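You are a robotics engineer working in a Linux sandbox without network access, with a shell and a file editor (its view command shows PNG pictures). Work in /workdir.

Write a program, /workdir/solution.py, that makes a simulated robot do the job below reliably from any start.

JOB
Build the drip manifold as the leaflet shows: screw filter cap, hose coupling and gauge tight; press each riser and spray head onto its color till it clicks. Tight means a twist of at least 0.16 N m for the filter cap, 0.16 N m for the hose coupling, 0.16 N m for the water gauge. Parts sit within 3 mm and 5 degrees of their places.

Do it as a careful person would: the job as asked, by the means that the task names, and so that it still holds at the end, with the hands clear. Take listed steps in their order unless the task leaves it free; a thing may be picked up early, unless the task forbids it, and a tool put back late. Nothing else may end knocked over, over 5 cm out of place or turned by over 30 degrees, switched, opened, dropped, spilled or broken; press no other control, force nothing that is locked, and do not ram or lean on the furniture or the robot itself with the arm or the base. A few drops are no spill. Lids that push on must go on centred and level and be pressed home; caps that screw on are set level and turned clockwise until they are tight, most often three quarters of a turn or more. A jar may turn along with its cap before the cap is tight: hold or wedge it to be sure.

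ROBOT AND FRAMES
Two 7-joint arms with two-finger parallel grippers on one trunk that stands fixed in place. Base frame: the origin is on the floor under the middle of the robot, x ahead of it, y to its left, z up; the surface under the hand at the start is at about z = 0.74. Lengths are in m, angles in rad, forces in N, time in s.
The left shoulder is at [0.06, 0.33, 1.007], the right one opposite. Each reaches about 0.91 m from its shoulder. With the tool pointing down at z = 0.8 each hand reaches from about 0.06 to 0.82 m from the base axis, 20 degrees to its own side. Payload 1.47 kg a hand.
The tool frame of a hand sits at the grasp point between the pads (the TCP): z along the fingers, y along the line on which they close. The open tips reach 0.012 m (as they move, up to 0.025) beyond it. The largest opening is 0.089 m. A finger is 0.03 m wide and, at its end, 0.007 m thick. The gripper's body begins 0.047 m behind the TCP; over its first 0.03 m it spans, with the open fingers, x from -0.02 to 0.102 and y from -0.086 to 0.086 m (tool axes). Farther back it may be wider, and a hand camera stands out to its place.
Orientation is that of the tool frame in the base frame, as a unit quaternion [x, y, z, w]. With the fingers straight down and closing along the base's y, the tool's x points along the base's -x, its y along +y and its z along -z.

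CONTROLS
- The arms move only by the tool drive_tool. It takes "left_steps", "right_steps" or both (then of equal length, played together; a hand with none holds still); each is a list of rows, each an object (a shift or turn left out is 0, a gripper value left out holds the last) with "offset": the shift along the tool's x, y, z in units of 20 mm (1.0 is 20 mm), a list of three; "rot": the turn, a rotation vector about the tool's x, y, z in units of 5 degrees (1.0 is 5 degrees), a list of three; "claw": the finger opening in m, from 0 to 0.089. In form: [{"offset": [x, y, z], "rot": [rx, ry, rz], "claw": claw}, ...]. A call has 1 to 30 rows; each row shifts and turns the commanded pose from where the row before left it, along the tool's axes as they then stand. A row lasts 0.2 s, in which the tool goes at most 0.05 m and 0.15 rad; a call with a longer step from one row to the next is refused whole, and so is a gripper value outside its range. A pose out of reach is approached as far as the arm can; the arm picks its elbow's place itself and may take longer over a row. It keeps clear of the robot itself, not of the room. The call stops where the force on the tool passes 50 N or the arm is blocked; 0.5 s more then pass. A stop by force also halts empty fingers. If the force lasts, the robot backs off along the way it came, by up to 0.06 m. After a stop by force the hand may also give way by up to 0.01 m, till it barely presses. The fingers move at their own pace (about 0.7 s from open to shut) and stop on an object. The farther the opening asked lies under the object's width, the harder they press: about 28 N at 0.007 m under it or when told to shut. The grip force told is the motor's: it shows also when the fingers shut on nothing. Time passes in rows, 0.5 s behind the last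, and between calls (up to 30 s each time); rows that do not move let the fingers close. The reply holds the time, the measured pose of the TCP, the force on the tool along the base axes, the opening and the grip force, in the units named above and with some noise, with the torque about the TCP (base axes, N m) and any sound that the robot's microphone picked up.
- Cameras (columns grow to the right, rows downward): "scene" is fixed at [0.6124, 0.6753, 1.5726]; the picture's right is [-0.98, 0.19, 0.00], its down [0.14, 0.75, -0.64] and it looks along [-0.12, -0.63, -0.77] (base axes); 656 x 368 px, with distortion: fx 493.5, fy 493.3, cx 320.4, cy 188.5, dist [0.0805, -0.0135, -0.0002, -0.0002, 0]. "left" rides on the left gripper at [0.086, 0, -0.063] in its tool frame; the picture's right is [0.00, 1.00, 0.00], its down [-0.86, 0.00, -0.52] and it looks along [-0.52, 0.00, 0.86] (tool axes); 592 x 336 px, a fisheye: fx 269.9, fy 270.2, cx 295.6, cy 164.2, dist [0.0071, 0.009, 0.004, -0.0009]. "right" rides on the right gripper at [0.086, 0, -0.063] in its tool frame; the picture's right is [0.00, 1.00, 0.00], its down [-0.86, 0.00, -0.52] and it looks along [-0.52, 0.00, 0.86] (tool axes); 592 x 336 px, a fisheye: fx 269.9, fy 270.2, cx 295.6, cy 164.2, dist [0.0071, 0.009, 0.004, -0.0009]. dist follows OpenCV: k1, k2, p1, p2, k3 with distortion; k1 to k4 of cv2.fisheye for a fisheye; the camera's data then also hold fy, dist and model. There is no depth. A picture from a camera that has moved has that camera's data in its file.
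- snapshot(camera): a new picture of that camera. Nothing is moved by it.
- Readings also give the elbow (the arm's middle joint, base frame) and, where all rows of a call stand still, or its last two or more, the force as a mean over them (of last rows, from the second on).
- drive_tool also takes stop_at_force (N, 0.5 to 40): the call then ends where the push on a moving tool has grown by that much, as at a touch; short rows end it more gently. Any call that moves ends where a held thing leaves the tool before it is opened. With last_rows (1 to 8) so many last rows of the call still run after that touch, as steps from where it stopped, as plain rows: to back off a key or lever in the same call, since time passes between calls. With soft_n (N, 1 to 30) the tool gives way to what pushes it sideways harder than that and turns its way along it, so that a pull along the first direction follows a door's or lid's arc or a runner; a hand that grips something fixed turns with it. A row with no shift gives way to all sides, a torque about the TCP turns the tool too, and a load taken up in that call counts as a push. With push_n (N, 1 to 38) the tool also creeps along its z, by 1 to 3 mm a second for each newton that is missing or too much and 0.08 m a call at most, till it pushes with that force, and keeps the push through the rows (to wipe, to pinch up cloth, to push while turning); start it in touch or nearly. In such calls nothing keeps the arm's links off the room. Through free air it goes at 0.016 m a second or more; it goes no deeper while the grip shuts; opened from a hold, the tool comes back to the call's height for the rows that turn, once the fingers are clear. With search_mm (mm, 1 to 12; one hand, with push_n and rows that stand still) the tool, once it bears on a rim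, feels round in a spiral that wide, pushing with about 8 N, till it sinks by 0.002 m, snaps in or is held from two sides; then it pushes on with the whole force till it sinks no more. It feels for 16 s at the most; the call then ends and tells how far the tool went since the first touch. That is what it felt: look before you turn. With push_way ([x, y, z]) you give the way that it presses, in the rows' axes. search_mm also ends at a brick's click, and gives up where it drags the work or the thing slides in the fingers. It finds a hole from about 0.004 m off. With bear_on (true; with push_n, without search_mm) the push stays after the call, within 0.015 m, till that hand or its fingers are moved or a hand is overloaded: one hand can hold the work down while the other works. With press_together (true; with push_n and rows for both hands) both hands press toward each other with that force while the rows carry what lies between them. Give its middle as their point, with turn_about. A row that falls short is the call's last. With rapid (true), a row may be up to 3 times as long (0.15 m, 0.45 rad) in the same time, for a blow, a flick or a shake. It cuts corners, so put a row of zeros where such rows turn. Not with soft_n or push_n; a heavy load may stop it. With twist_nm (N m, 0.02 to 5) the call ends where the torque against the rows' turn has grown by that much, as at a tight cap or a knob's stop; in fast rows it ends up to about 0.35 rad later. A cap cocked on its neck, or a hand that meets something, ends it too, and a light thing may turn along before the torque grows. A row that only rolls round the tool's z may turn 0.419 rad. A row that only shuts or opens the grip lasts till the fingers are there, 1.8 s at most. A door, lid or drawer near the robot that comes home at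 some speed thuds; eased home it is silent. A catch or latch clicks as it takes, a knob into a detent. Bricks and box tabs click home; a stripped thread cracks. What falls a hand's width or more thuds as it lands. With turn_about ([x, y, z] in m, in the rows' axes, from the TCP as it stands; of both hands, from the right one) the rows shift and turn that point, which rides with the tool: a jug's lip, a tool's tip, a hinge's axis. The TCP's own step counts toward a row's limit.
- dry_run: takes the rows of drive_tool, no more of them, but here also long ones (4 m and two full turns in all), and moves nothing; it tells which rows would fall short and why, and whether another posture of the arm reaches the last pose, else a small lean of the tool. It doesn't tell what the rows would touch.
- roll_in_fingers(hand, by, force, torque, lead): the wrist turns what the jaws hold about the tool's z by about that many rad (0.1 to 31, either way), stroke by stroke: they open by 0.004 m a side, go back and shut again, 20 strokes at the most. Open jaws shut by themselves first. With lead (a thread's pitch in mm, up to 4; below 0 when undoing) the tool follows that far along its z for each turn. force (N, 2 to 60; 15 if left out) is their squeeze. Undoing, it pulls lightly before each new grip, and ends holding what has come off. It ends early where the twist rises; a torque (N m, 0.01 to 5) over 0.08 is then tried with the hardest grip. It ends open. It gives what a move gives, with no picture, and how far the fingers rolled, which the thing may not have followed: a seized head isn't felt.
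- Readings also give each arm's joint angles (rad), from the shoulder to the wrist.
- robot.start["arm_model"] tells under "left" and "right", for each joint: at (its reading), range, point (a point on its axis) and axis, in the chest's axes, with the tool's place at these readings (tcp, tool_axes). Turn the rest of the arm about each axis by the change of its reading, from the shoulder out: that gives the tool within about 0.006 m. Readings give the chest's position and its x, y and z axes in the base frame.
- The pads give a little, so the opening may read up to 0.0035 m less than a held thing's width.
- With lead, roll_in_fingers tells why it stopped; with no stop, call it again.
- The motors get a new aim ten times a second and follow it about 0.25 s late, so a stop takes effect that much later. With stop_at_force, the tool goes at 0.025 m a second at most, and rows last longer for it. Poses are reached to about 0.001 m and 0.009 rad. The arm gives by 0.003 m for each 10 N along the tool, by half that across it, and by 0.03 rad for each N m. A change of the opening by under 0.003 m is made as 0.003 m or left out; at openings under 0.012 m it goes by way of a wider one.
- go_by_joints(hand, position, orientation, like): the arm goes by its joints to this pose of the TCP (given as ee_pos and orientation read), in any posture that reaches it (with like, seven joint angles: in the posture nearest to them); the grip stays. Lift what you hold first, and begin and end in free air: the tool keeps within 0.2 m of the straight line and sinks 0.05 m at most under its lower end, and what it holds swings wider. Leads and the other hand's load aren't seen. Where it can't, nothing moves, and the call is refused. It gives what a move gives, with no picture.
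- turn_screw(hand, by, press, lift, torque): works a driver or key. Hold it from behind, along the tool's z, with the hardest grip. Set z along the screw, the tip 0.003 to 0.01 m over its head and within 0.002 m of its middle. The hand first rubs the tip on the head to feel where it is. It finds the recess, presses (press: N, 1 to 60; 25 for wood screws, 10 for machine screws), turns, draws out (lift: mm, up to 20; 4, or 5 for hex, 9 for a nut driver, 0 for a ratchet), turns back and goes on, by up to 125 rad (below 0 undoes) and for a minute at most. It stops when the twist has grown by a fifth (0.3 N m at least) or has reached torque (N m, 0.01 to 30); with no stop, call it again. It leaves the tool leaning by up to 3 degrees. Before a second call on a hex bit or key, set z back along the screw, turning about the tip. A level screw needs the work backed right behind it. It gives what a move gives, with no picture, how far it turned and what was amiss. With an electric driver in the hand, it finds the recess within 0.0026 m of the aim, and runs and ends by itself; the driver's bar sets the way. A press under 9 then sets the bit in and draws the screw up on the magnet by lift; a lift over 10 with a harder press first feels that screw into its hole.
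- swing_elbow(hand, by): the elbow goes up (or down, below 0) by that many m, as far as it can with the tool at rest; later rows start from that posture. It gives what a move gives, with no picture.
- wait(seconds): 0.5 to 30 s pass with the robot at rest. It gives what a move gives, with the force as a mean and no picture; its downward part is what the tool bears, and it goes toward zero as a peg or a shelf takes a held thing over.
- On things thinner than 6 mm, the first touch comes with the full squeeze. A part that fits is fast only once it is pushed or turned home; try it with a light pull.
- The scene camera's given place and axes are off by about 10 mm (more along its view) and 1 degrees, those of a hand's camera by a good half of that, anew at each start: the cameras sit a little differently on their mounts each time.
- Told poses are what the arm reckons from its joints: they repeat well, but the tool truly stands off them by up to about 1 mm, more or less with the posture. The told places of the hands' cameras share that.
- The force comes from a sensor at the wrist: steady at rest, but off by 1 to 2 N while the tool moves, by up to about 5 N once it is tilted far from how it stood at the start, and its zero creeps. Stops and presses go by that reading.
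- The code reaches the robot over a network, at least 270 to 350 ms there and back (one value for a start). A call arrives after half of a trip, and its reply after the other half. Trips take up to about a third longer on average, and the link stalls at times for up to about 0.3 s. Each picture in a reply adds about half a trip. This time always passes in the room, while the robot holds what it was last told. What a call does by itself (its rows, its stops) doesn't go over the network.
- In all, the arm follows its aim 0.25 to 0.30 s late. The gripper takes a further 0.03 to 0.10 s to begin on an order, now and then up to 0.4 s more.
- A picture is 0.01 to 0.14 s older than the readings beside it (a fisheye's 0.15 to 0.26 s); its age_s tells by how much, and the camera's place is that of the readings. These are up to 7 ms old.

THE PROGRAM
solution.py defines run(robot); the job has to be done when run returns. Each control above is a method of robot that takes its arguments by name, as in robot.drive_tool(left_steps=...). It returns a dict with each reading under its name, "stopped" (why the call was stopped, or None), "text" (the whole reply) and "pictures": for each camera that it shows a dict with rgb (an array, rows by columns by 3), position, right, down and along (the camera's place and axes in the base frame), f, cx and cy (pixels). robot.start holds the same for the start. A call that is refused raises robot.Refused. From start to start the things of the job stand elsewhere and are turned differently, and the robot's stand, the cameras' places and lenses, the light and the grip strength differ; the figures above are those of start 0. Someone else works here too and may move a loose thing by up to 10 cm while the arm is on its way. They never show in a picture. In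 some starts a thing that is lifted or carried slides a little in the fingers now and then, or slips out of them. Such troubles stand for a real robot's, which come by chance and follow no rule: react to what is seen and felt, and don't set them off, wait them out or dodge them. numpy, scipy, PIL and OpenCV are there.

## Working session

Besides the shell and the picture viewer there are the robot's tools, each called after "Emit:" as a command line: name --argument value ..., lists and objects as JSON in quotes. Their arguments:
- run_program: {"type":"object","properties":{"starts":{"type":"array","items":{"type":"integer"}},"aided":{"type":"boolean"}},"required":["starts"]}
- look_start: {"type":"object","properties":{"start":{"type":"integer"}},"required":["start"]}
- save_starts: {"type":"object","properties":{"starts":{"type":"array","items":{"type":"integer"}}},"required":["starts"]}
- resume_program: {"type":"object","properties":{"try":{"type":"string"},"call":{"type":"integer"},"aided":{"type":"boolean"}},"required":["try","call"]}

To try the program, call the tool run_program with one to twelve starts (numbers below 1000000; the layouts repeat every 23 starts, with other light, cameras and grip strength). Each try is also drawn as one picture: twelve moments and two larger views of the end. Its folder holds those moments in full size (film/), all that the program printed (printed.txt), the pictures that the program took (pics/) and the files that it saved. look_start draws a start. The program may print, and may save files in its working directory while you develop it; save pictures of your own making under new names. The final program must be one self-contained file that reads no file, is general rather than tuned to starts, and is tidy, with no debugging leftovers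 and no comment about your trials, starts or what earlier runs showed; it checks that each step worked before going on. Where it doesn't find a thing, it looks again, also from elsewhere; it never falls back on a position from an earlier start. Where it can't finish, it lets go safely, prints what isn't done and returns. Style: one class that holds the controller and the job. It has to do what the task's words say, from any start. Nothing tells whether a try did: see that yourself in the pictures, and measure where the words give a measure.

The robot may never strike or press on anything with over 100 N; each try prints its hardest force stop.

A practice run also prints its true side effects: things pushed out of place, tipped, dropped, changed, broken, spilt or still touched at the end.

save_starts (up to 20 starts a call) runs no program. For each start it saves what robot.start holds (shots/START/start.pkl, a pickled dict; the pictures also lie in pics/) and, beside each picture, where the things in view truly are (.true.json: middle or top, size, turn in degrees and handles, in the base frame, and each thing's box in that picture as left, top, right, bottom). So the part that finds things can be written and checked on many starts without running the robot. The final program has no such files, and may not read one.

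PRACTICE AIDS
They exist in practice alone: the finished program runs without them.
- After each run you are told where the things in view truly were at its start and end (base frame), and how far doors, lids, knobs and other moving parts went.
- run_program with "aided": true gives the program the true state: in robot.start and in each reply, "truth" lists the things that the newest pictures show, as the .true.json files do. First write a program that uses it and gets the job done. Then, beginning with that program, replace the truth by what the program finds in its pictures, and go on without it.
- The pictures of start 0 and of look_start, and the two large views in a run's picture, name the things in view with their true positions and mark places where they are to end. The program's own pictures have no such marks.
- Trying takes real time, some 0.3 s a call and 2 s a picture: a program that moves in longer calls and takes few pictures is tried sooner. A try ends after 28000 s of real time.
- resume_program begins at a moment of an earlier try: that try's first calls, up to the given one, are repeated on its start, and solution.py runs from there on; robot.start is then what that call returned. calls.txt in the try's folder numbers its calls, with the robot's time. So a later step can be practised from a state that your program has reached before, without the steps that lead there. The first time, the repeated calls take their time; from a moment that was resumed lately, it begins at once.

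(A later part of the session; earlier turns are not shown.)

```bash
cd /workdir && cat src/c_vision.py
```

```text
# ---------------------------------------------------------------- pictures and colours

WOOD = np.array([1.2, 1.0, 0.76])
# Mean and spread of warmth, of greenness and of lightness; how greenness goes with warmth.
PAINTS = {
    'unknown': (0, 60, 0, 40, 0.5, 3, 0),
    'wood': (14, 1.8, 0.6, 0.7, 1.05, 0.28, -0.05),
    'pale wood': (11, 2.5, 0.8, 1, 1.42, 0.08, 0),
    'board': (21, 3, -1.5, 0.9, 0.8, 0.3, 0),
    'orange': (33, 9, -5.7, 1.3, 1.05, 0.22, -0.21),
    'red': (37, 8, -17, 2, 0.65, 0.35, -0.39),
    'brass': (32, 8, 4.2, 2.3, 0.55, 0.45, 0),
    'yellow': (32, 8, 9.2, 1.8, 1.05, 0.3, 0.11),
    'green': (-1, 4.5, 17, 5, 0.5, 0.4, -0.4),
    'blue': (-25, 9, -5.3, 1.3, 0.65, 0.38, 0.07),
    'black': (4, 8, -0.3, 1, -0.05, 0.45, 0),
    'slate': (0, 3.5, 0, 0.8, 0.3, 0.4, 0),
    'grey': (-0.5, 3, 0, 0.7, 0.8, 0.35, 0),
    'dial': (-3, 3, 0, 0.8, 1.1, 0.45, 0),
    'white': (-0.5, 2, 0.1, 0.6, 1.5, 0.17, 0),
}
# Pairs of paints that light and shadow turn into each other.
BLENDS = {'dark': ('black', 'slate'), 'gold': ('yellow', 'brass'), 'rust': ('orange', 'red')}
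PAINT_NUMBER = {name: k for k, name in enumerate([*PAINTS, *BLENDS])}
PAINT_TABLE = np.array(list(PAINTS.values()), np.float32).T


def paint_fits(colours):
    """For each evened colour, how well it passes for each paint, from 0 to 1."""
    red, green, blue = np.moveaxis(colours, -1, 0)[..., None]
    total = red + green + blue + 0.25
    warmth = 100 * (red - blue) / total - PAINT_TABLE[0]
    greenness = 100 * (green - (red + blue) / 2) / total - PAINT_TABLE[2] - PAINT_TABLE[6] * warmth
    lightness = np.log(total + 0.05) - PAINT_TABLE[4]
    spreads = PAINT_TABLE[1:6:2]
    off = (warmth / spreads[0]) ** 2 + (greenness / spreads[1]) ** 2 + (lightness / spreads[2]) ** 2
    likely = np.exp(-6 * np.log1p(off / 9)) / spreads.prod(0)
    fits = np.minimum(3 * likely / likely.max(-1, keepdims=True), 1)
    fits[..., 0] = 0
    pairs = [[PAINT_NUMBER[name] for name in pair] for pair in BLENDS.values()]
    return np.concatenate([fits, fits[..., pairs].max(-1)], -1)


def picture_from(data, hand, opening):
    """A picture with its lens, the told pose of its camera, and gains that even out the light."""
    rgb = np.ascontiguousarray(data['rgb'])
    pixels = rgb[::4, ::4].reshape(-1, 3).astype(float)
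    ratios = pixels / (pixels[:, 1:2] + 1)
    wood = pixels[(np.abs(ratios - WOOD) < 0.12).all(1) & (pixels[:, 1] > 70) & (pixels[:, 0] < 252)]
    if len(wood) < 100:
        wood = 180 * WOOD[None]
    gains = WOOD / np.median(wood / wood[:, 1:2], 0) / np.percentile(wood[:, 1], 60)
    turn = Rotation.from_matrix(np.transpose([data['right'], data['down'], data['along']]))
    told = pose(1000 * (data['position'] - TABLE), turn.as_rotvec())
    tool = told @ inverse(CAMERA)
    return Record(rgb=rgb, gains=gains.astype(np.float32), hand=hand, told=told, camera=told, tool=tool,
                  fingers=moved(finger_shape(opening), tool), bend=[float(k) for k in data['dist']],
                  focal=np.array([data['f'], data['fy']]), middle=np.array([data['cx'], data['cy']]))


def bending(picture, angle):
    square, (a, b, c, d) = angle * angle, picture.bend
    return 1 + square * (a + square * (b + square * (c + square * d)))


def project(picture, points):
    """Where points, given in the camera's axes, fall in a fisheye picture."""
    off = np.hypot(points[..., 0], points[..., 1]) + 1e-9
    angle = np.minimum(np.arctan2(off, points[..., 2]), 1.5)
    return points[..., :2] * (angle * bending(picture, angle) / off)[..., None] * picture.focal + picture.middle


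def rays_through(picture, pixels):
    """The directions, in the camera's axes, that these pixels look along."""
    flat = (pixels - picture.middle) / picture.focal
    angle = bent = length(flat)
    for _ in range(3):
        angle = bent / bending(picture, angle)
    return np.concatenate([unit(flat) * np.sin(angle)[..., None], np.cos(angle)[..., None]], -1)


def in_view(picture, pixels, border=2):
    size = np.array(picture.rgb.shape[1::-1])
    inside = ((pixels > border) & (pixels < size - 1 - border)).all(-1)
    return inside & (length(pixels - picture.middle) < 295 - border)


def colours_at(picture, pixels):
    """The evened colours at a two-dimensional array of pixel positions."""
    return cv2.remap(picture.rgb, pixels.astype(np.float32), None, cv2.INTER_LINEAR) * picture.gains


def finger_shape(opening):
    inner, tip, shape = opening / 2, fingertip(opening), []
    for at in about(Z, (0, 180)):
        shape += [box((-16, inner + 0.7, tip - 12), (16, inner + 9, tip + 1.5), at=at),
                  box((-16, inner + 0.7, tip - 45), (16, inner + 17, tip - 8), at=at),
                  box((-17, inner - 8, -80), (17, inner + 40, tip - 38), at=at)]
    return shape


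# ---------------------------------------------------------------- matching shapes with pictures

def hits_on(piece, start, ways):
    """How far rays go, in the piece's own axes, till they meet each of its faces."""
    if piece.profile is None:
        walls = (piece.bounds[:, None] - start) / ways
        near, far = walls.min(0).max(1), walls.max(0).min(1)
        return np.where((near < far) & (near > 0), near, np.inf)[:, None]
    (low, radius), (rise, swell) = piece.profile[:-1].T, (piece.profile[1:] - piece.profile[:-1]).T
    rise = np.where(rise == 0, 0.02, rise)
    width, growth = radius + swell / rise * (start[2] - low), swell / rise * ways[:, 2:]
    a = ways[:, :1] ** 2 + ways[:, 1:2] ** 2 - growth ** 2
    b = ways[:, :2] @ start[:2, None] - width * growth
    gap = b ** 2 - a * (start[:2] @ start[:2] - width ** 2)
    root = np.sqrt(np.maximum(gap, 0))
    both = np.array([-b - root, -b + root]) / a
    share = (start[2] + both * ways[:, 2:] - low) / rise
    return np.where((gap > 0) & (share >= 0) & (share <= 1) & (both > 0), both, np.inf).min(0)


def cast(shape, eye, ways):
    """For rays from the eye, the distance to the nearest face of the shape, and its paint."""
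    nearest, paint = np.full(len(ways), np.inf), np.zeros(len(ways), int)
    middles = np.array([piece.pose[:3] @ piece.middle for piece in shape]) - eye
    room = length(middles) ** 2 - np.array([piece.size for piece in shape]) ** 2
    passing = middles @ ways.T > np.where(room > 0, np.sqrt(np.abs(room)), -np.inf)[:, None]
    for k in np.flatnonzero(passing.any(1)):
        piece, rays = shape[k], np.flatnonzero(passing[k])
        turn = piece.pose[:3, :3]
        hits = hits_on(piece, (eye - place_of(piece.pose)) @ turn, ways[rays] @ turn + 1e-12)
        distance, faces = hits.min(1), np.array([PAINT_NUMBER[name] for name in piece.paints])[hits.argmin(1)]
        closer = distance < nearest[rays]
        nearest[rays[closer]], paint[rays[closer]] = distance[closer], faces[closer]
    return nearest, paint


def free_sight(picture, ways, in_the_way):
    """How far the camera sees along these directions of its own, past the fingers and other things."""
    return cast([*picture.fingers, *in_the_way], place_of(picture.camera), ways @ picture.camera[:3, :3].T)[0]


def edges_of(piece, eye):
    """Points and directions along every line of the piece that may show as an edge."""
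    if piece.profile is None:
        corners = grid(*piece.bounds.T)
        lines = [(corners[k], corners[k + bit]) for k in range(8) for bit in (1, 2, 4) if not k & bit]
        points, ways, spacing = [], [], 12
    else:
        x, y, height = apply(inverse(piece.pose), eye[None])[0]
        facing, away = np.arctan2(y, x), np.hypot(x, y) + 1e-9
        lines, points, ways, spacing = [], [], [], 2.5
        for level, radius in piece.profile[piece.profile[:, 1] > 0]:
            angles = np.linspace(0, 2 * np.pi, int(min(2.4 * radius + 4, 44)), endpoint=False)
            out = np.stack([np.cos(angles), np.sin(angles), 0 * angles], 1)
            points.append(radius * out + level * Z)
            ways.append(out[:, [1, 0, 2]] * (-1, 1, 0))
        for (low, radius), (high, top) in zip(piece.profile, piece.profile[1:]):
            cosine = (radius + (top - radius) / (high - low + 1e-9) * (height - low)) / away
            if high > low and abs(cosine) < 1:
                for angle in facing + np.arccos(cosine) * np.array([-1, 1]):
                    out = np.array([np.cos(angle), np.sin(angle), 0])
                    lines.append((radius * out + low * Z, top * out + high * Z))
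    for begin, end in lines:
        count = int(min(length(end - begin) / spacing + 0.5, 20))
        points.append(begin + (np.arange(count)[:, None] + 0.5) / max(count, 1) * (end - begin))
        ways.append(np.repeat([end - begin], count, 0))
    return apply(piece.pose, np.vstack(points)), np.vstack(ways) @ piece.pose[:3, :3].T


def outline(shape, seen_at, picture, in_the_way=(), border=6):
    """The edges between paints that a shape shows when it stands at this pose before the camera."""
    eye = place_of(inverse(seen_at))
    points, ways = map(np.vstack, zip(*(edges_of(piece, eye) for piece in shape)))
    pixels = project(picture, apply(seen_at, points))
    keep = in_view(picture, pixels, border)
    points, ways, pixels = points[keep], ways[keep], pixels[keep]
    aside = 0.3 * unit(np.cross(ways, points - eye))
    depths, paints = (np.reshape(answer, (2, -1)) for answer in cast(
        shape, eye, unit(np.vstack([points - aside, points + aside]) - eye)))
    distance = length(points - eye)
    keep = (paints[0] != paints[1]) & (np.abs(depths.min(0) - distance) < 4)
    keep[keep] = free_sight(picture, unit(apply(seen_at, points[keep])), in_the_way) > distance[keep]
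    points, pixels, paints = points[keep], pixels[keep], paints[:, keep]
    along = unit(project(picture, apply(seen_at, points + 0.3 * unit(ways[keep]))) - pixels)
    normals = along[:, ::-1] * (1, -1)
    beside = project(picture, apply(seen_at, points + aside[keep])) - pixels
    normals *= np.sign((normals * beside).sum(1))[:, None]
    change = np.subtract(*np.eye(len(PAINT_NUMBER))[paints[::-1]]) / np.maximum((paints > 0).sum(0), 1)[:, None]
    return Record(points=points, pixels=pixels, normals=normals, change=change)


def search_edges(picture, edges, reach):
    """How far along its normal each edge is found, and how well the colours there bear it out."""
    steps = np.arange(-2 * reach - 3, 2 * reach + 4) / 2
    colours = colours_at(picture, edges.pixels[:, None] + steps[:, None] * edges.normals[:, None])
    side = np.einsum('nms,ns->nm', paint_fits(colours), edges.change)
    support = np.maximum(side[:, 6:] - side[:, :-6], 0)
    slope = length(colours[:, 2:] - colours[:, :-2])
    best = (support * slope[:, 2:-2] * np.exp(-(steps[3:-3] / reach) ** 2)).argmax(1)
    rows = np.arange(len(best))
    before, peak, after = (slope[rows, best + k] for k in (1, 2, 3))
    fine = np.clip((after - before) / np.maximum(2 * peak - before - after, 1e-3) / 4, -0.5, 0.5)
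    return steps[best + 3] + fine, support[rows, best]


def align(shape, pictures, seen_at, spread, reaches=(4, 2, 2), in_the_way=()):
    """Fit numbers, expected within the spread round zero, so that the shape matches the pictures.

    seen_at(numbers, picture) is the shape's pose before that picture's camera. Returns the numbers
    and a score from 0 to 1: the share of the shape's edges that the pictures show in place.
    """
    spread = np.asarray(spread, float)
    numbers, score = np.zeros(len(spread)), 0.0
    for reach in reaches:
        effects, misses, weights = [], [], []
        for picture in pictures:
            poses = seen_at(numbers + np.vstack([0 * spread, 0.01 * np.diag(spread)]), picture)
            edges = outline(shape, poses[0], picture, in_the_way, reach + 2)
            if len(edges.points) >= 8:
                shifts = project(picture, apply(poses[1:], edges.points)) - edges.pixels
                effects.append(100 * (shifts * edges.normals).sum(2).T)
                miss, weight = search_edges(picture, edges, reach)
                misses.append(miss)
                weights.append(weight)
        if not effects:
            return numbers, 0.0
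        effect, miss, weight = map(np.concatenate, (effects, misses, weights))
        left = miss
        for scale in np.geomspace(reach, max(reach / 5, 0.5), 5):
            trust = effect.T * weight / (1 + (left / scale) ** 2)
            step = np.linalg.solve(trust @ effect + np.eye(len(spread)), trust @ miss - numbers / spread)
            left = miss - effect @ step
        numbers = numbers + step * spread
        score = (weight * np.exp(-(left / 1.5) ** 2)).sum() / (len(weight) + 5)
    return numbers, score


def patch(piece, at, picture, in_the_way):
    """For pixels round the piece: their colours, the paints due there, which hit it and which are hidden."""
    seen_at = inverse(picture.camera) @ at
    corners = project(picture, apply(seen_at, convex_bits(piece).reshape(-1, 3)))
    low, high = corners.min(0), corners.max(0)
    border, step = 0.25 * (high - low).min(), max(1, np.sqrt(np.prod(high - low) / 700))
    pixels = grid(*(np.arange(a - border, b + border, step) for a, b in zip(low, high)))
    pixels = np.vstack([pixels[in_view(picture, pixels)], picture.middle])
    ways = rays_through(picture, pixels)
    distance, paints = cast(moved([piece], seen_at), np.zeros(3), ways)
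    hidden = free_sight(picture, ways, in_the_way) < distance
    return colours_at(picture, pixels[None])[0], paints, np.isfinite(distance), hidden


def likeness(piece, paint, at, pictures, in_the_way=()):
    """From 0 to 1, how well the piece at this pose covers the patch of its paint in the pictures."""
    shared, either = 0.0, 5.0
    for picture in pictures:
        colours, paints, hit, hidden = patch(piece, at, picture, in_the_way)
        fits = paint_fits(colours)
        shared += fits[np.arange(len(paints)), paints][~hidden].sum()
        either += (np.where(hit, paints > 0, fits[:, PAINT_NUMBER[paint]])[~hidden].sum()
                   + 0.25 * (paints[hidden] > 0).sum())
    return shared / either


def shade_match(piece, at, pictures, in_the_way=()):
    """From -1 to 1, how well the dark places in the pictures go with the piece's dark faces."""
    pairs = [np.zeros((2, 1))]
    for picture in pictures:
        colours, paints, hit, hidden = patch(piece, at, picture, in_the_way)
        pair = np.array([paints != PAINT_NUMBER['dark'], np.log(colours.sum(1) + 0.1)])[:, hit & ~hidden]
        if pair.size:
            pairs.append(pair - pair.mean(1, keepdims=True))
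    due, seen = np.hstack(pairs)
    return due @ seen / np.sqrt((due @ due + 1) * (seen @ seen + 1e-3))
```

```bash
cd /workdir && cat src/d_finding.py
```

```text
# ---------------------------------------------------------------- finding things on the table

SPOT = 2 * CELL
SPOTS = grid(*(corner + SPOT * np.arange(size // 2) for corner, size in zip(MAP_CORNER, MAP_SIZE)), (0,))
SPOTS = SPOTS.reshape(MAP_SIZE[0] // 2, MAP_SIZE[1] // 2, 3)


def read_paints(picture, in_the_way=()):
    """Note at half size how the picture fits each paint; the first layer tells where it has a free view."""
    pixels = np.dstack(np.meshgrid(*(np.arange(0, size, 2) for size in picture.rgb.shape[1::-1])))
    ways = rays_through(picture, pixels[::2, ::2])
    hidden = np.isfinite(free_sight(picture, ways.reshape(-1, 3), in_the_way)).reshape(ways.shape[:2])
    hidden = cv2.resize(cv2.dilate(np.uint8(hidden), None), pixels.shape[1::-1])
    fits = paint_fits(picture.rgb[::2, ::2] * picture.gains)
    fits[..., 0] = in_view(picture, pixels) & (hidden == 0)
    picture.fits = np.ascontiguousarray(np.moveaxis(np.uint8(255 * fits), -1, 0))


def sightings(picture, level, paint):
    """For the spots of a level plane: how well each shows the paint, and how well it is seen."""
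    points = np.float32(apply(inverse(picture.camera), SPOTS + level * Z))
    pixels = np.float32(project(picture, points) / 2)
    seen, fit = (cv2.remap(picture.fits[k], pixels, None, cv2.INTER_LINEAR) / 255
                 for k in (0, PAINT_NUMBER[paint]))
    return fit * seen, seen * np.minimum(300 / length(points), 1) ** 2


def votes(pictures, level, paint):
    """How well the pictures agree that the paint lies at each spot of a level plane."""
    total, weight = 0, 0.2
    for picture in pictures:
        fit, seen = sightings(picture, level, paint)
        total, weight = total + fit * seen, weight + seen
    return total / weight


def blurred(values, by):
    return cv2.GaussianBlur(np.float32(values), None, by / SPOT)


def best_match(marks, yaws):
    """The pose on the table at which marks, each a map and a place on the thing, add up highest."""
    found = []
    for turned in about(Z, yaws):
        match = sum(np.roll(values, np.rint(-turned[:2, :2] @ place / SPOT).astype(int), (0, 1))
                    for values, place in marks)
        found.append((match.max(), pose(SPOTS.reshape(-1, 3)[match.argmax()]) @ turned))
    return max(found, key=lambda entry: entry[0])[1]


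def rough_manifold(pictures):
    """The manifold by its coloured tags and rings."""
    marks = [(blurred(votes(pictures, level, colour), 5), (x, y))
             for colour, x in SOCKETS.items() for level, y in ((18, -32), (60, 0))]
    board = blurred(votes(pictures, 18, 'board'), 5) / 4
    marks += [(board, place) for place in grid((-160, -50, 60, 160), (32,))]
    return best_match(marks, np.arange(0, 360, 3))


def calibrate(pictures, manifold, reaches):
    """Fit the manifold's pose together with the way each camera sits on its hand."""
    def placed(numbers):
        return manifold @ pose(numbers[..., :3], numbers[..., 3:4] * Z)

    def mount(numbers, hand):
        own = numbers[..., 4 + 6 * HANDS.index(hand):]
        return pose(own[..., :3], own[..., 3:6])

    numbers, score = align(
        MANIFOLD, pictures, lambda n, picture: inverse(picture.camera @ mount(n, picture.hand)) @ placed(n),
        [8, 8, 0.1, 0.04] + 2 * [3, 3, 4, 0.008, 0.008, 0.008], reaches)
    return placed(numbers), {hand: mount(numbers, hand) for hand in HANDS}, score


def leaflets(pictures, manifold):
    """The shapes of the sheets of paper that lean back behind the line of the manifold."""
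    bare = sum(fit * (seen > 0.2) for fit, seen in (sightings(p, 0, 'wood') for p in pictures)) > 0.8
    spots = apply(inverse(manifold), SPOTS)
    paper = ~bare & (blurred(votes(pictures, 0, 'white'), 6) > 0.25) & (np.abs(spots[..., 1] - 95) < 50)
    paper = cv2.morphologyEx(np.uint8(paper), cv2.MORPH_OPEN, np.ones((3, 3))) > 0
    count, labels = cv2.connectedComponents(cv2.dilate(np.uint8(paper), np.ones((9, 9))))
    shape = []
    for sheet in (spots[paper & (labels == k)] for k in range(1, count)):
        (left, front, _), right = np.percentile(sheet, 0.5, axis=0) - SPOT, sheet[:, 0].max() + SPOT
        before = (left < spots[..., 0]) & (spots[..., 0] < right) & (np.abs(spots[..., 1] - front + 60) < 60)
        if len(sheet) * SPOT ** 2 > 3000 and bare[before].mean() > 0.15:
            at = manifold @ pose(front * Y)
            shape += [box((left, 0, 0), (right, 3, 300), at=at @ about(X, -27)),
                      box((left, 135, 0), (right, 200, 268), at=at)]
    return shape


def blocks(pictures, parts):
    """The shapes of the gauge's block, a pale square with a hole, and of the one that holds the risers."""
    pale = votes(pictures, 17, 'pale wood')
    marks = [(pale, place) for place in grid((-18, -8, 8, 18), (-18, 18))] + [(-4 * pale, (0, 0))]
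    marks += [(-pale, place[::way]) for place in grid((-12, 12), (-33, 33)) for way in (1, -1)]
    marks += [(pale, place[::-1]) for place in grid((-8, 8), (-18, 18))]
    shape = [lathe((0, 34, 'unknown'), (17, 34, 'unknown'), (17, 0), at=best_match(marks, np.arange(0, 90, 10)))]
    feet = [place_of(part.at) * (1, 1, 0) for part in parts
            if part.at is not None and 'riser' in part.name and part.at[2, 2] > 0.9]
    for one, other in zip(feet, feet[1:]):
        at = pose(one, np.arctan2(*(other - one)[1::-1]) * Z)
        shape.append(box((-25, -25, 0), (length(other - one) + 25, 25, 19), at=at))
    return shape


def table_and_clutter(pictures, known):
    """Where the table is, and a height map of the things on it that are not known."""
    bare = cv2.medianBlur(np.uint8(votes(pictures, 0, 'wood') > 0.3), 3)
    _, labels, figures, _ = cv2.connectedComponentsWithStats(1 - bare)
    small = (figures[:, cv2.CC_STAT_AREA] * SPOT ** 2 < 30000)[labels] & (bare == 0)
    explained = cv2.dilate(np.uint8(heights_of(known)[::2, ::2] > 0), np.ones((9, 9))) > 0
    return (bare > 0) | small, np.kron(np.int16(55) * (small & ~explained), np.ones((2, 2), np.int16))


def free_places(table, maps, room, near):
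    """Some places on the table, close to a point, that have this much room round them."""
    free = cv2.distanceTransform(np.uint8(table & (maps[0][::2, ::2] == 0)), cv2.DIST_L2, 5) * SPOT
    cost = np.where(free > 0.6 * room, length(SPOTS - near) + 15 * np.maximum(room - free, 0), np.inf)
    places = []
    while len(places) < 7 and np.isfinite(cost.min()):
        places.append(SPOTS.reshape(-1, 3)[cost.argmin()])
        cost[length(SPOTS - places[-1]) < 60] = np.inf
    return np.reshape(places, (-1, 3))


def sees(picture, place, in_the_way):
    point = apply(inverse(picture.camera), place[None])
    return (in_view(picture, project(picture, point), 12)
            & (free_sight(picture, unit(point), in_the_way) > length(point)))[0]


def settle(part, at, pictures, in_the_way, reaches=(5, 3, 2), spread=4.0):
    """Shift and turn the part on the table till it matches the pictures; its score and pose."""
    middle = apply(at, part.spot * Z[None])[0]
    close = any(length(place_of(picture.camera) - middle) < 200 for picture in pictures)
    piece = part.piece if close else part.from_afar

    def placed(numbers):
        return pose(middle + numbers[..., :3], numbers[..., 3:] * Z) @ pose(-middle) @ at

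    numbers, score = align([piece], pictures, lambda n, picture: inverse(picture.camera) @ placed(n),
                           (spread, spread, 1e-3, 0.4), reaches, in_the_way)
    at = placed(numbers)
    score = np.sqrt(score * likeness(piece, part.paint, at, pictures, in_the_way))
    if part.shading:
        score *= 0.88 + 0.25 * shade_match(part.shading, at, pictures, in_the_way)
    stands_oddly = abs(at[2, 2]) > 0.9 and abs(part.rests[0][2, 2]) < 0.9
    return score * (0.88 if stands_oddly else 1), at


def confirm(part, at, picture, in_the_way):
    """The best score and pose of the part near this pose, also the other way round or in another rest."""
    score, at = settle(part, at, [picture], in_the_way, (10, 5, 3, 2))
    tries = [(score, at)]
    if part.shading:
        under = pose(middle_of(part, at) * (1, 1, 0))
        for rest in part.rests:
            for yaw in np.arange(0, 360, 45 if abs(rest[2, 2]) < 0.9 else 360):
                tries.append(settle(part, under @ about(Z, yaw) @ rest, [picture], in_the_way, (6, 3, 2)))
    return max(tries, key=lambda entry: entry[0])


def search(part, pictures, in_the_way, allowed):
    """The best score and pose of the part, among the allowed spots where its paint shows."""
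    found = [(0.0, None)]
    for rest in part.rests:
        level = apply(rest, part.spot * Z[None])[0, 2]
        patch = votes(pictures, level, part.paint)
        peaks = (blurred(patch, 0.5 * part.radius) - 0.8 * blurred(patch, 1.5 * part.radius)) * allowed
        tops = np.flatnonzero((peaks == cv2.dilate(peaks, np.ones((7, 7)))) & (peaks > max(0.08, 0.4 * peaks.max())))
        for top in sorted(tops, key=lambda k: -peaks.flat[k])[:5]:
            spot = SPOTS.reshape(-1, 3)[top]
            near = sorted((picture for picture in pictures if sees(picture, spot + level * Z, in_the_way)),
                          key=lambda picture: length(place_of(picture.camera) - spot))[:3]
            yaws = np.arange(0, 360, 45 if abs(rest[2, 2]) < 0.9 else 360)
            tries = [settle(part, at, near[:1], in_the_way, (5, 3)) for at in pose(spot) @ about(Z, yaws) @ rest]
            for score, at in sorted(tries, key=lambda entry: -entry[0])[:3]:
                if score > 0.2:
                    found.append(settle(part, at, near, in_the_way, (3, 2, 2)))
    return max(found, key=lambda entry: entry[0])


def refit_manifold(shape, at, pictures, in_the_way):
    """The score and pose of the manifold, with what is on it, near where it was."""
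    def placed(numbers):
        return at @ pose(numbers[..., :3], numbers[..., 3:] * Z)

    numbers, score = align(shape, pictures, lambda n, picture: inverse(picture.camera) @ placed(n),
                           (4, 4, 0.03, 0.03), (8, 4, 2, 2), in_the_way)
    return score, placed(numbers)


def refit_hold(part, hold, picture, slides=()):
    """The score and hold of the part between the fingers, where it may have gone by about these slides."""
    middle = apply(hold, np.mean(part.span) * Z[None])[0]
    ways = np.vstack([np.diag((0.2, 0.5, 0.2)), *slides])

    def held(numbers):
        return pose(middle + numbers[..., 1:] @ ways, numbers[..., :1] * Y) @ pose(-middle) @ hold

    numbers, score = align([part.piece], [picture], lambda n, _: inverse(picture.camera) @ picture.tool @ held(n),
                           [0.015 if len(slides) else 0.002] + [1] * len(ways), (8, 4, 2, 2) if len(slides) else (2, 2))
    hold = held(numbers)
    return np.sqrt(score * likeness(part.piece, part.paint, picture.tool @ hold, [picture])), hold
```

```bash
cd /workdir && cat src/e_motion.py
```

```text
# ---------------------------------------------------------------- the controller and the job

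FOUND = 0.45
TIGHT = 0.23
LOOKOUTS = {'left': ((-320, 60), (-100, -130), (-330, -40)), 'right': ((320, 60), (100, -130), (330, -40))}


class Assembler:
    """Drives the two arms and builds the manifold. A step that fails raises RuntimeError."""

    def __init__(self, robot):
        self.robot = robot
        self.state = robot.start
        self.arms = {hand: arm_from(robot.start, hand) for hand in HANDS}
        self.mounts = {hand: np.eye(4) for hand in HANDS}
        self.parts = kit()
        self.manifold = None
        self.fixtures = []
        self.clutter = np.full(MAP_SIZE, 125, np.int16)
        self.table = None
        self.held = None
        self.clicked = False

    # ------------------------------------------------------------ readings and calls

    def tool(self, hand):
        turn = Rotation.from_quat(self.state[hand + '_orientation']).as_rotvec()
        return pose(1000 * (self.state[hand + '_ee_pos'] - TABLE), turn)

    def joints(self, hand):
        """The joint angles; of the two sets that bend the shoulder alike, the one with less twist."""
        joints = np.array(self.state[hand + '_joint angles'])
        if abs(joints[2]) > np.pi / 2 and abs(joints[0]) > np.pi / 2:
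            joints[:3] = joints[:3] * (1, -1, 1) - np.pi * np.sign(joints[:3]) * (1, 0, 1)
        return joints

    def opening(self, hand):
        return 1000 * self.state[hand + '_width']

    def twist(self, hand):
        return self.state[hand + '_torque'][2]

    def drive(self, hand, rows, **options):
        """Play the rows; tell why they were stopped, if they were."""
        for first in range(0, len(rows), 30):
            self.state = self.robot.drive_tool(**{hand + '_steps': rows[first:first + 30]}, **options)
            self.clicked |= any(line.startswith('heard') and ('snap' in line or 'click' in line)
                                for line in self.state['text'].splitlines())
            if self.state['stopped']:
                break
        if self.held and self.opening(self.held.hand) < 0.6 * self.held.part.width:
            part, self.held = self.held.part, None
            part.state, part.at = 'lost', self.tool(hand)
            raise RuntimeError(f'the {part.name} slipped from the fingers')
        return self.state['stopped']

    def move(self, hand, goal, start=None, step=45.0, **options):
        """Go straight to the goal and come to rest."""
        start = self.tool(hand) if start is None else start
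        return self.drive(hand, rows_along(divided([start, goal], step)) + [{}], **options)

    def lift(self, hand, by):
        self.move(hand, raised(self.tool(hand), by), step=20)

    def grip(self, hand, opening):
        self.drive(hand, [{'claw': min(opening, OPEN) / 1000}])

    def push_down(self, hand, force, bias):
        """Press straight down while giving way to the sides."""
        way = -self.tool(hand)[2, :3]
        self.drive(hand, [{}] * 6, push_n=float(np.clip(force + bias, 1, 38)), push_way=way.tolist(), soft_n=1)

    def snapshot(self, hand):
        picture = picture_from(self.robot.snapshot(camera=hand)['pictures'][hand], hand, self.opening(hand))
        picture.camera = picture.told @ self.mounts[hand]
        return picture

    # ------------------------------------------------------------ what stands where

    def assembly(self):
        """The shape of the manifold with the parts that are fast on it, in its own axes."""
        return MANIFOLD + [moved([part.piece], pose((part.port, 0, part.home)))[0]
                           for part in self.parts if part.state == 'done']

    def loose_things(self, but=None):
        return self.fixtures + [moved([part.piece], part.at)[0] for part in self.parts
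                                if part is not but and part.state in ('loose', 'set')]

    def things(self, but=None):
        return moved(self.assembly(), self.manifold) + self.loose_things(but)

    def relief(self, but=None, clutter=True):
        return widened(np.maximum(heights_of(self.things(but)), self.clutter * clutter))

    def over_port(self, part, height):
        return self.manifold @ pose((part.port, 0, height))

    # ------------------------------------------------------------ getting about

    def crowding(self, maps, tools, opening):
        """A cost for how near the hand comes to things at each pose; inf where it would touch."""
        return (nearness(maps, apply(tools, finger_points(opening)), 2, 6, True)
                + nearness(maps, apply(tools, body_points(opening)), 6, 16))

    def postures(self, hand, maps, tools, headroom=0.0):
        """For each tool pose the best joint angles that also reach that much higher, and their cost."""
        arm, now = self.arms[hand], self.joints(hand)
        aim = place_of(tools) - arm.points[0]
        seeds = np.tile([[0, 0.3, 0, 1.7, 0, 1.2, 0], [0, 0.3, 0, 2.0, 1.9, 1.2, 0],
                         [0, 0.3, 0, 2.0, -1.9, 1.2, 0], [*now[:6], 0]], (len(tools), 1, 1))
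        seeds[:, :3, 0] = np.arctan2(aim[:, 1], aim[:, 0])[:, None] * arm.axes[0, 2]
        goals = np.repeat(tools, 4, 0)
        joints, reached = backward(arm, goals, seeds.reshape(-1, 7))
        cost = nearness(maps, link_points(arm, joints), 56, 80)
        if headroom:
            joints, higher = backward(arm, raised(goals, headroom), joints, 8)
            reached &= higher
        strain = np.maximum(np.abs(joints - (0, 0.3, 0, 1.65, 0, 1.3, 0)) - (1.5, 0.7, 0.7, 0.85, 2.4, 0.8, 2.5), 0)
        cost += 3 * strain.sum(1) + 0.15 * np.abs(joints - now).max(1) + np.where(reached, 0, np.inf)
        best = cost.reshape(-1, 4).argmin(1) + 4 * np.arange(len(tools))
        return joints[best], cost[best]

    def choices(self, hand, maps, tools, opening, headroom):
        """The joints above, and the cost of, every tool pose of an array."""
        flat = tools.reshape(-1, 4, 4)
        joints, cost = np.zeros((len(flat), 7)), np.where(flat[:, 2, 2] < 0.2, 0, np.inf)
        cost[cost == 0] = self.crowding(maps, flat[cost == 0], opening)
        clear = np.isfinite(cost)
        if clear.any():
            joints[clear], posture = self.postures(hand, maps, flat[clear], headroom)
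            cost[clear] += posture
        return joints.reshape(*tools.shape[:-2], 7), cost.reshape(tools.shape[:-2])

    def grasps(self, hand, maps, part, places, holds, headroom):
        """The best way round for the hand, for the part at each of the places in each of the holds."""
        spins = about(Z, np.arange(0, 360, 15 if abs(places[0, 2, 2]) > 0.9 else 180))
        tools = places[:, None, None] @ spins @ inverse(holds)[:, None]
        joints, cost = self.choices(hand, maps, tools, part.width + 11, headroom)
        best = (*np.indices(cost.shape[:2]), cost.argmin(2))
        return Record(tools=tools[best], joints=joints[best], cost=cost[best])

    def routes(self, hand, maps, goal, joints):
        """Clear paths to the goal that follow an even change of the joints, the best first."""
        arm, start, now = self.arms[hand], self.tool(hand), self.joints(hand)
        trial = forward(arm, np.linspace(now, joints, 13))[0]
        shifts, turns = gap(trial[:-1], trial[1:])
        along = np.linspace(now, joints, int(12 * max(shifts.max() / 43, turns.max() / 7.5)) + 2)
        direct = np.array([start, *forward(arm, along[1:-1])[0], goal])
        inward = unit((arm.points[0] - place_of(direct)) * (1, 1, 0))
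        solid = [finger_points(self.opening(hand)), body_points(self.opening(hand))]
        if self.held and self.held.hand == hand:
            solid.append(apply(self.held.hold, convex_bits(self.held.part.piece)[:, ::2].reshape(-1, 3)))
        found = []
        for level in (0, 80, 110, 140, 170, 200, 235, 270, 310, 350):
            rise = np.maximum(level - direct[:, 2, 3], 0)
            over, bent = raised(direct, rise), along
            for _ in range(7):
                bent, reached = backward(arm, over, bent, 6)
                reached |= rise == 0
                if reached.all():
                    break
                over = pose(15 * inward * ~reached[:, None]) @ over
            path = divided([start, *over, goal])
            path = path[np.append(True, np.abs(np.diff(path, axis=0)).max((1, 2)) > 1e-6)]
            points = apply(divided(path, 12, 0.07)[1:], np.vstack(solid))
            if reached.all() and not intrusion(maps, points, 2).any():
                near = ((intrusion(maps, points, 16) > 0) + 5 * (intrusion(maps, points, 6) > 0)
                        + 1 * (points[..., 2].min(1) < 55)).sum()
                found.append((near + 5 * (intrusion(maps, link_points(arm, bent), 56) > 0).sum() + level / 200, path))
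        return [path for _, path in sorted(found, key=lambda entry: entry[0])]

    def travel(self, hand, maps, goal, joints):
        """Take the hand through free air to the goal."""
        if np.abs(joints - self.joints(hand)).max() < 1.5 and np.less(gap(self.tool(hand), goal), (12, 12)).all():
            return self.move(hand, goal)
        for path in self.routes(hand, maps, goal, joints)[:3]:
            coarse = path[np.unique(np.linspace(0, len(path) - 1, 31).round().astype(int))]
            if 'fall short' not in self.robot.dry_run(**{hand + '_steps': rows_along(coarse)})['text']:
                stopped = self.drive(hand, rows_along(path) + [{}])
                if stopped or np.greater(gap(self.tool(hand), goal), (10, 5)).any():
                    raise RuntimeError(f'the {hand} hand did not arrive: {stopped}')
                return
        raise RuntimeError(f'the {hand} hand has no clear way')

    def park(self, hand):
        shoulder = self.arms[hand].points[0]
        goal = pose((shoulder[0] + 230, 1.45 * shoulder[1], 330))
        goal = goal @ about(Z, 90 * np.sign(shoulder[1])) @ POINTING_DOWN
        if gap(self.tool(hand), goal)[0] > 30:
            maps = self.relief(clutter=self.table is None)
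            self.travel(hand, maps, goal, self.postures(hand, maps, goal[None])[0][0])

    def make_way_for(self, hand):
        self.park(HANDS[1 - HANDS.index(hand)])

    # ------------------------------------------------------------ looking

    def view(self, hand, target, distance, yaw=None, pitch=10):
        """Pictures, one or none, of the target from about this distance and direction."""
        self.make_way_for(hand)
        maps = self.relief()
        angles = grid(np.arange(0, 360, 15), (-20, -10, 0, 10, 20, 30, 40))
        tools = about(Z, angles[:, 0]) @ POINTING_DOWN @ about(Y, angles[:, 1])
        tools = pose(target - place_of(tools @ CAMERA @ pose(distance * Z))) @ tools
        sight = target + np.linspace(0.3, 1, 30)[:, None] * (place_of(tools @ CAMERA) - target)[:, None]
        solid = apply(tools, np.vstack([finger_points(OPEN), body_points(OPEN)]))
        joints, cost = self.postures(hand, maps, tools)
        cost += np.abs(angles[:, 1] - pitch) / 15
        if yaw is not None:
            cost += np.abs((angles[:, 0] - yaw + 180) % 360 - 180) / 15
        cost[(intrusion(maps, sight, 0) > 0) | (intrusion(maps, solid, 16) > 0)] = np.inf
        for k in np.argsort(cost)[:min(3, np.isfinite(cost).sum())]:
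            try:
                self.travel(hand, maps, tools[k], joints[k])
                return [self.snapshot(hand)]
            except RuntimeError as setback:
                print(f'Trying another viewpoint: {setback}.')
        return []

    def nearest_hand(self, place):
        return min(HANDS, key=lambda hand: length(self.arms[hand].points[0] - place))

    def on_bench(self, x, y, height):
        return place_of(self.manifold @ pose((x, y, height)))

    def adopt(self, pictures, reaches):
        """Fit the manifold and the cameras' mounts to the pictures, and keep them if they match."""
        manifold, changes, score = calibrate(pictures, self.manifold, reaches)
        if score > 0.35:
            self.manifold = manifold
            self.mounts = {hand: self.mounts[hand] @ changes[hand] for hand in HANDS}
            for picture in pictures:
                picture.camera = picture.told @ self.mounts[picture.hand]
        return score > 0.35

    def find_manifold(self):
        """Find the manifold from where the hands stand, else from higher up and other sides."""
        pictures = [picture_from(self.state['pictures'][hand], hand, self.opening(hand)) for hand in HANDS]
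        for shift, turn in (((60, 0, 70), 40), ((60, 0, 0), 50), ((-120, 60, 0), 45), (None, None)):
            for picture in pictures:
                read_paints(picture)
            self.manifold = rough_manifold(pictures)
            if self.adopt(pictures, (8, 5, 3, 2)):
                return pictures
            for hand, side in zip(HANDS, (1, -1)) if shift else ():
                tool = self.tool(hand)
                self.move(hand, pose(place_of(tool) + np.multiply(shift, (1, side, 1)))
                          @ about(Z, side * turn) @ pose(-place_of(tool)) @ tool)
                pictures.append(self.snapshot(hand))
        self.manifold = None
        raise RuntimeError('the manifold is nowhere to be seen')

    def survey(self):
        """Look at the bench from many sides: this tells how the cameras sit and where all things are."""
        pictures = self.find_manifold()
        self.fixtures = leaflets(pictures, self.manifold)
        for hand, side, middle in zip(HANDS, (1, -1), (-20, 70)):
            close = self.on_bench(middle, 0, 85)
            far = [self.on_bench(x, y, 130) for x, y in LOOKOUTS[hand]]
            for target, distance, yaw, pitch in ((close, 180, 15, 0), (far[0], 200, 45, 10), (close, 170, 90, 20),
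                                                 (far[1], 220, 90, 25), (far[2], 200, 135, 15),
                                                 (close, 180, 180, 25), (close, 180, 255, 5)):
                pictures += self.view(hand, target, distance, side * yaw, pitch)
        if not (self.adopt(pictures, (10, 6, 3, 2)) and self.adopt(pictures[2:], (2, 2))):
            raise RuntimeError('the pictures of the manifold do not agree')
        for picture in pictures:
            read_paints(picture)
        self.fixtures = leaflets(pictures, self.manifold)
        for picture in pictures:
            read_paints(picture, self.things())
        for part in self.parts:
            self.spot(part, pictures, clutter=False)
        self.fixtures += blocks(pictures, self.parts)
        self.table, self.clutter = table_and_clutter(pictures, self.things())

    def spot(self, part, pictures, clutter=True):
        """Search the pictures for the part, away from other things; tell whether it is there."""
        others = self.things(part)
        taken = np.maximum(heights_of(others), self.clutter * clutter)[::2, ::2] > 19
        score, at = search(part, pictures, others, ~taken)
        if score > FOUND:
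            part.state, part.at = 'loose', at
        return score > FOUND

    def look_for(self, part):
        """Find a lost part again: first round where it last was, then all over the bench."""
        targets = [self.on_bench(x, y, 130) for places in LOOKOUTS.values() for x, y in places]
        if part.at is not None:
            last = place_of(part.at) * (1, 1, 0) + 130 * Z
            targets = [last, last] + sorted(targets, key=lambda target: length(target - last))
        pictures = []
        for k, target in enumerate(targets):
            hand = self.nearest_hand(target)
            for picture in self.view(hand, target, 190, (60 + 110 * (k % 2)) * (1 if hand == 'left' else -1)):
                read_paints(picture, moved(self.assembly(), self.manifold) + self.fixtures)
                pictures.append(picture)
                if self.spot(part, pictures):
                    return self.review(pictures)
        if not self.spot(part, pictures, clutter=False):
            raise RuntimeError(f'the {part.name} is nowhere to be seen')

    def review(self, pictures):
        """Search anew for any loose part that the pictures no longer show in its place."""
        for part in self.parts:
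            if part.state == 'loose':
                others = self.things(part)
                showing = [picture for picture in pictures if sees(picture, middle_of(part, part.at), others)]
                if showing and settle(part, part.at, showing, others)[0] < 0.25:
                    self.spot(part, pictures)

    def check_manifold(self, picture):
        """Follow the manifold, which may have slid; tell whether it was near its place."""
        held = moved([self.held.part.piece], picture.tool @ self.held.hold) if self.held else []
        score, at = refit_manifold(self.assembly(), self.manifold, [picture], self.loose_things() + held)
        near = score > 0.3
        if not near:
            pictures = [picture] + self.view(picture.hand, self.on_bench(0, 0, 130), 220)
            for picture in pictures:
                read_paints(picture)
            score, at = refit_manifold(self.assembly(), rough_manifold(pictures), pictures[-1:], ())
        if score <= 0.3:
            raise RuntimeError('the manifold is not where it was')
        for part in self.parts:
            if part.state == 'set':
                part.at = at @ inverse(self.manifold) @ part.at
        self.manifold = at
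        return near
```

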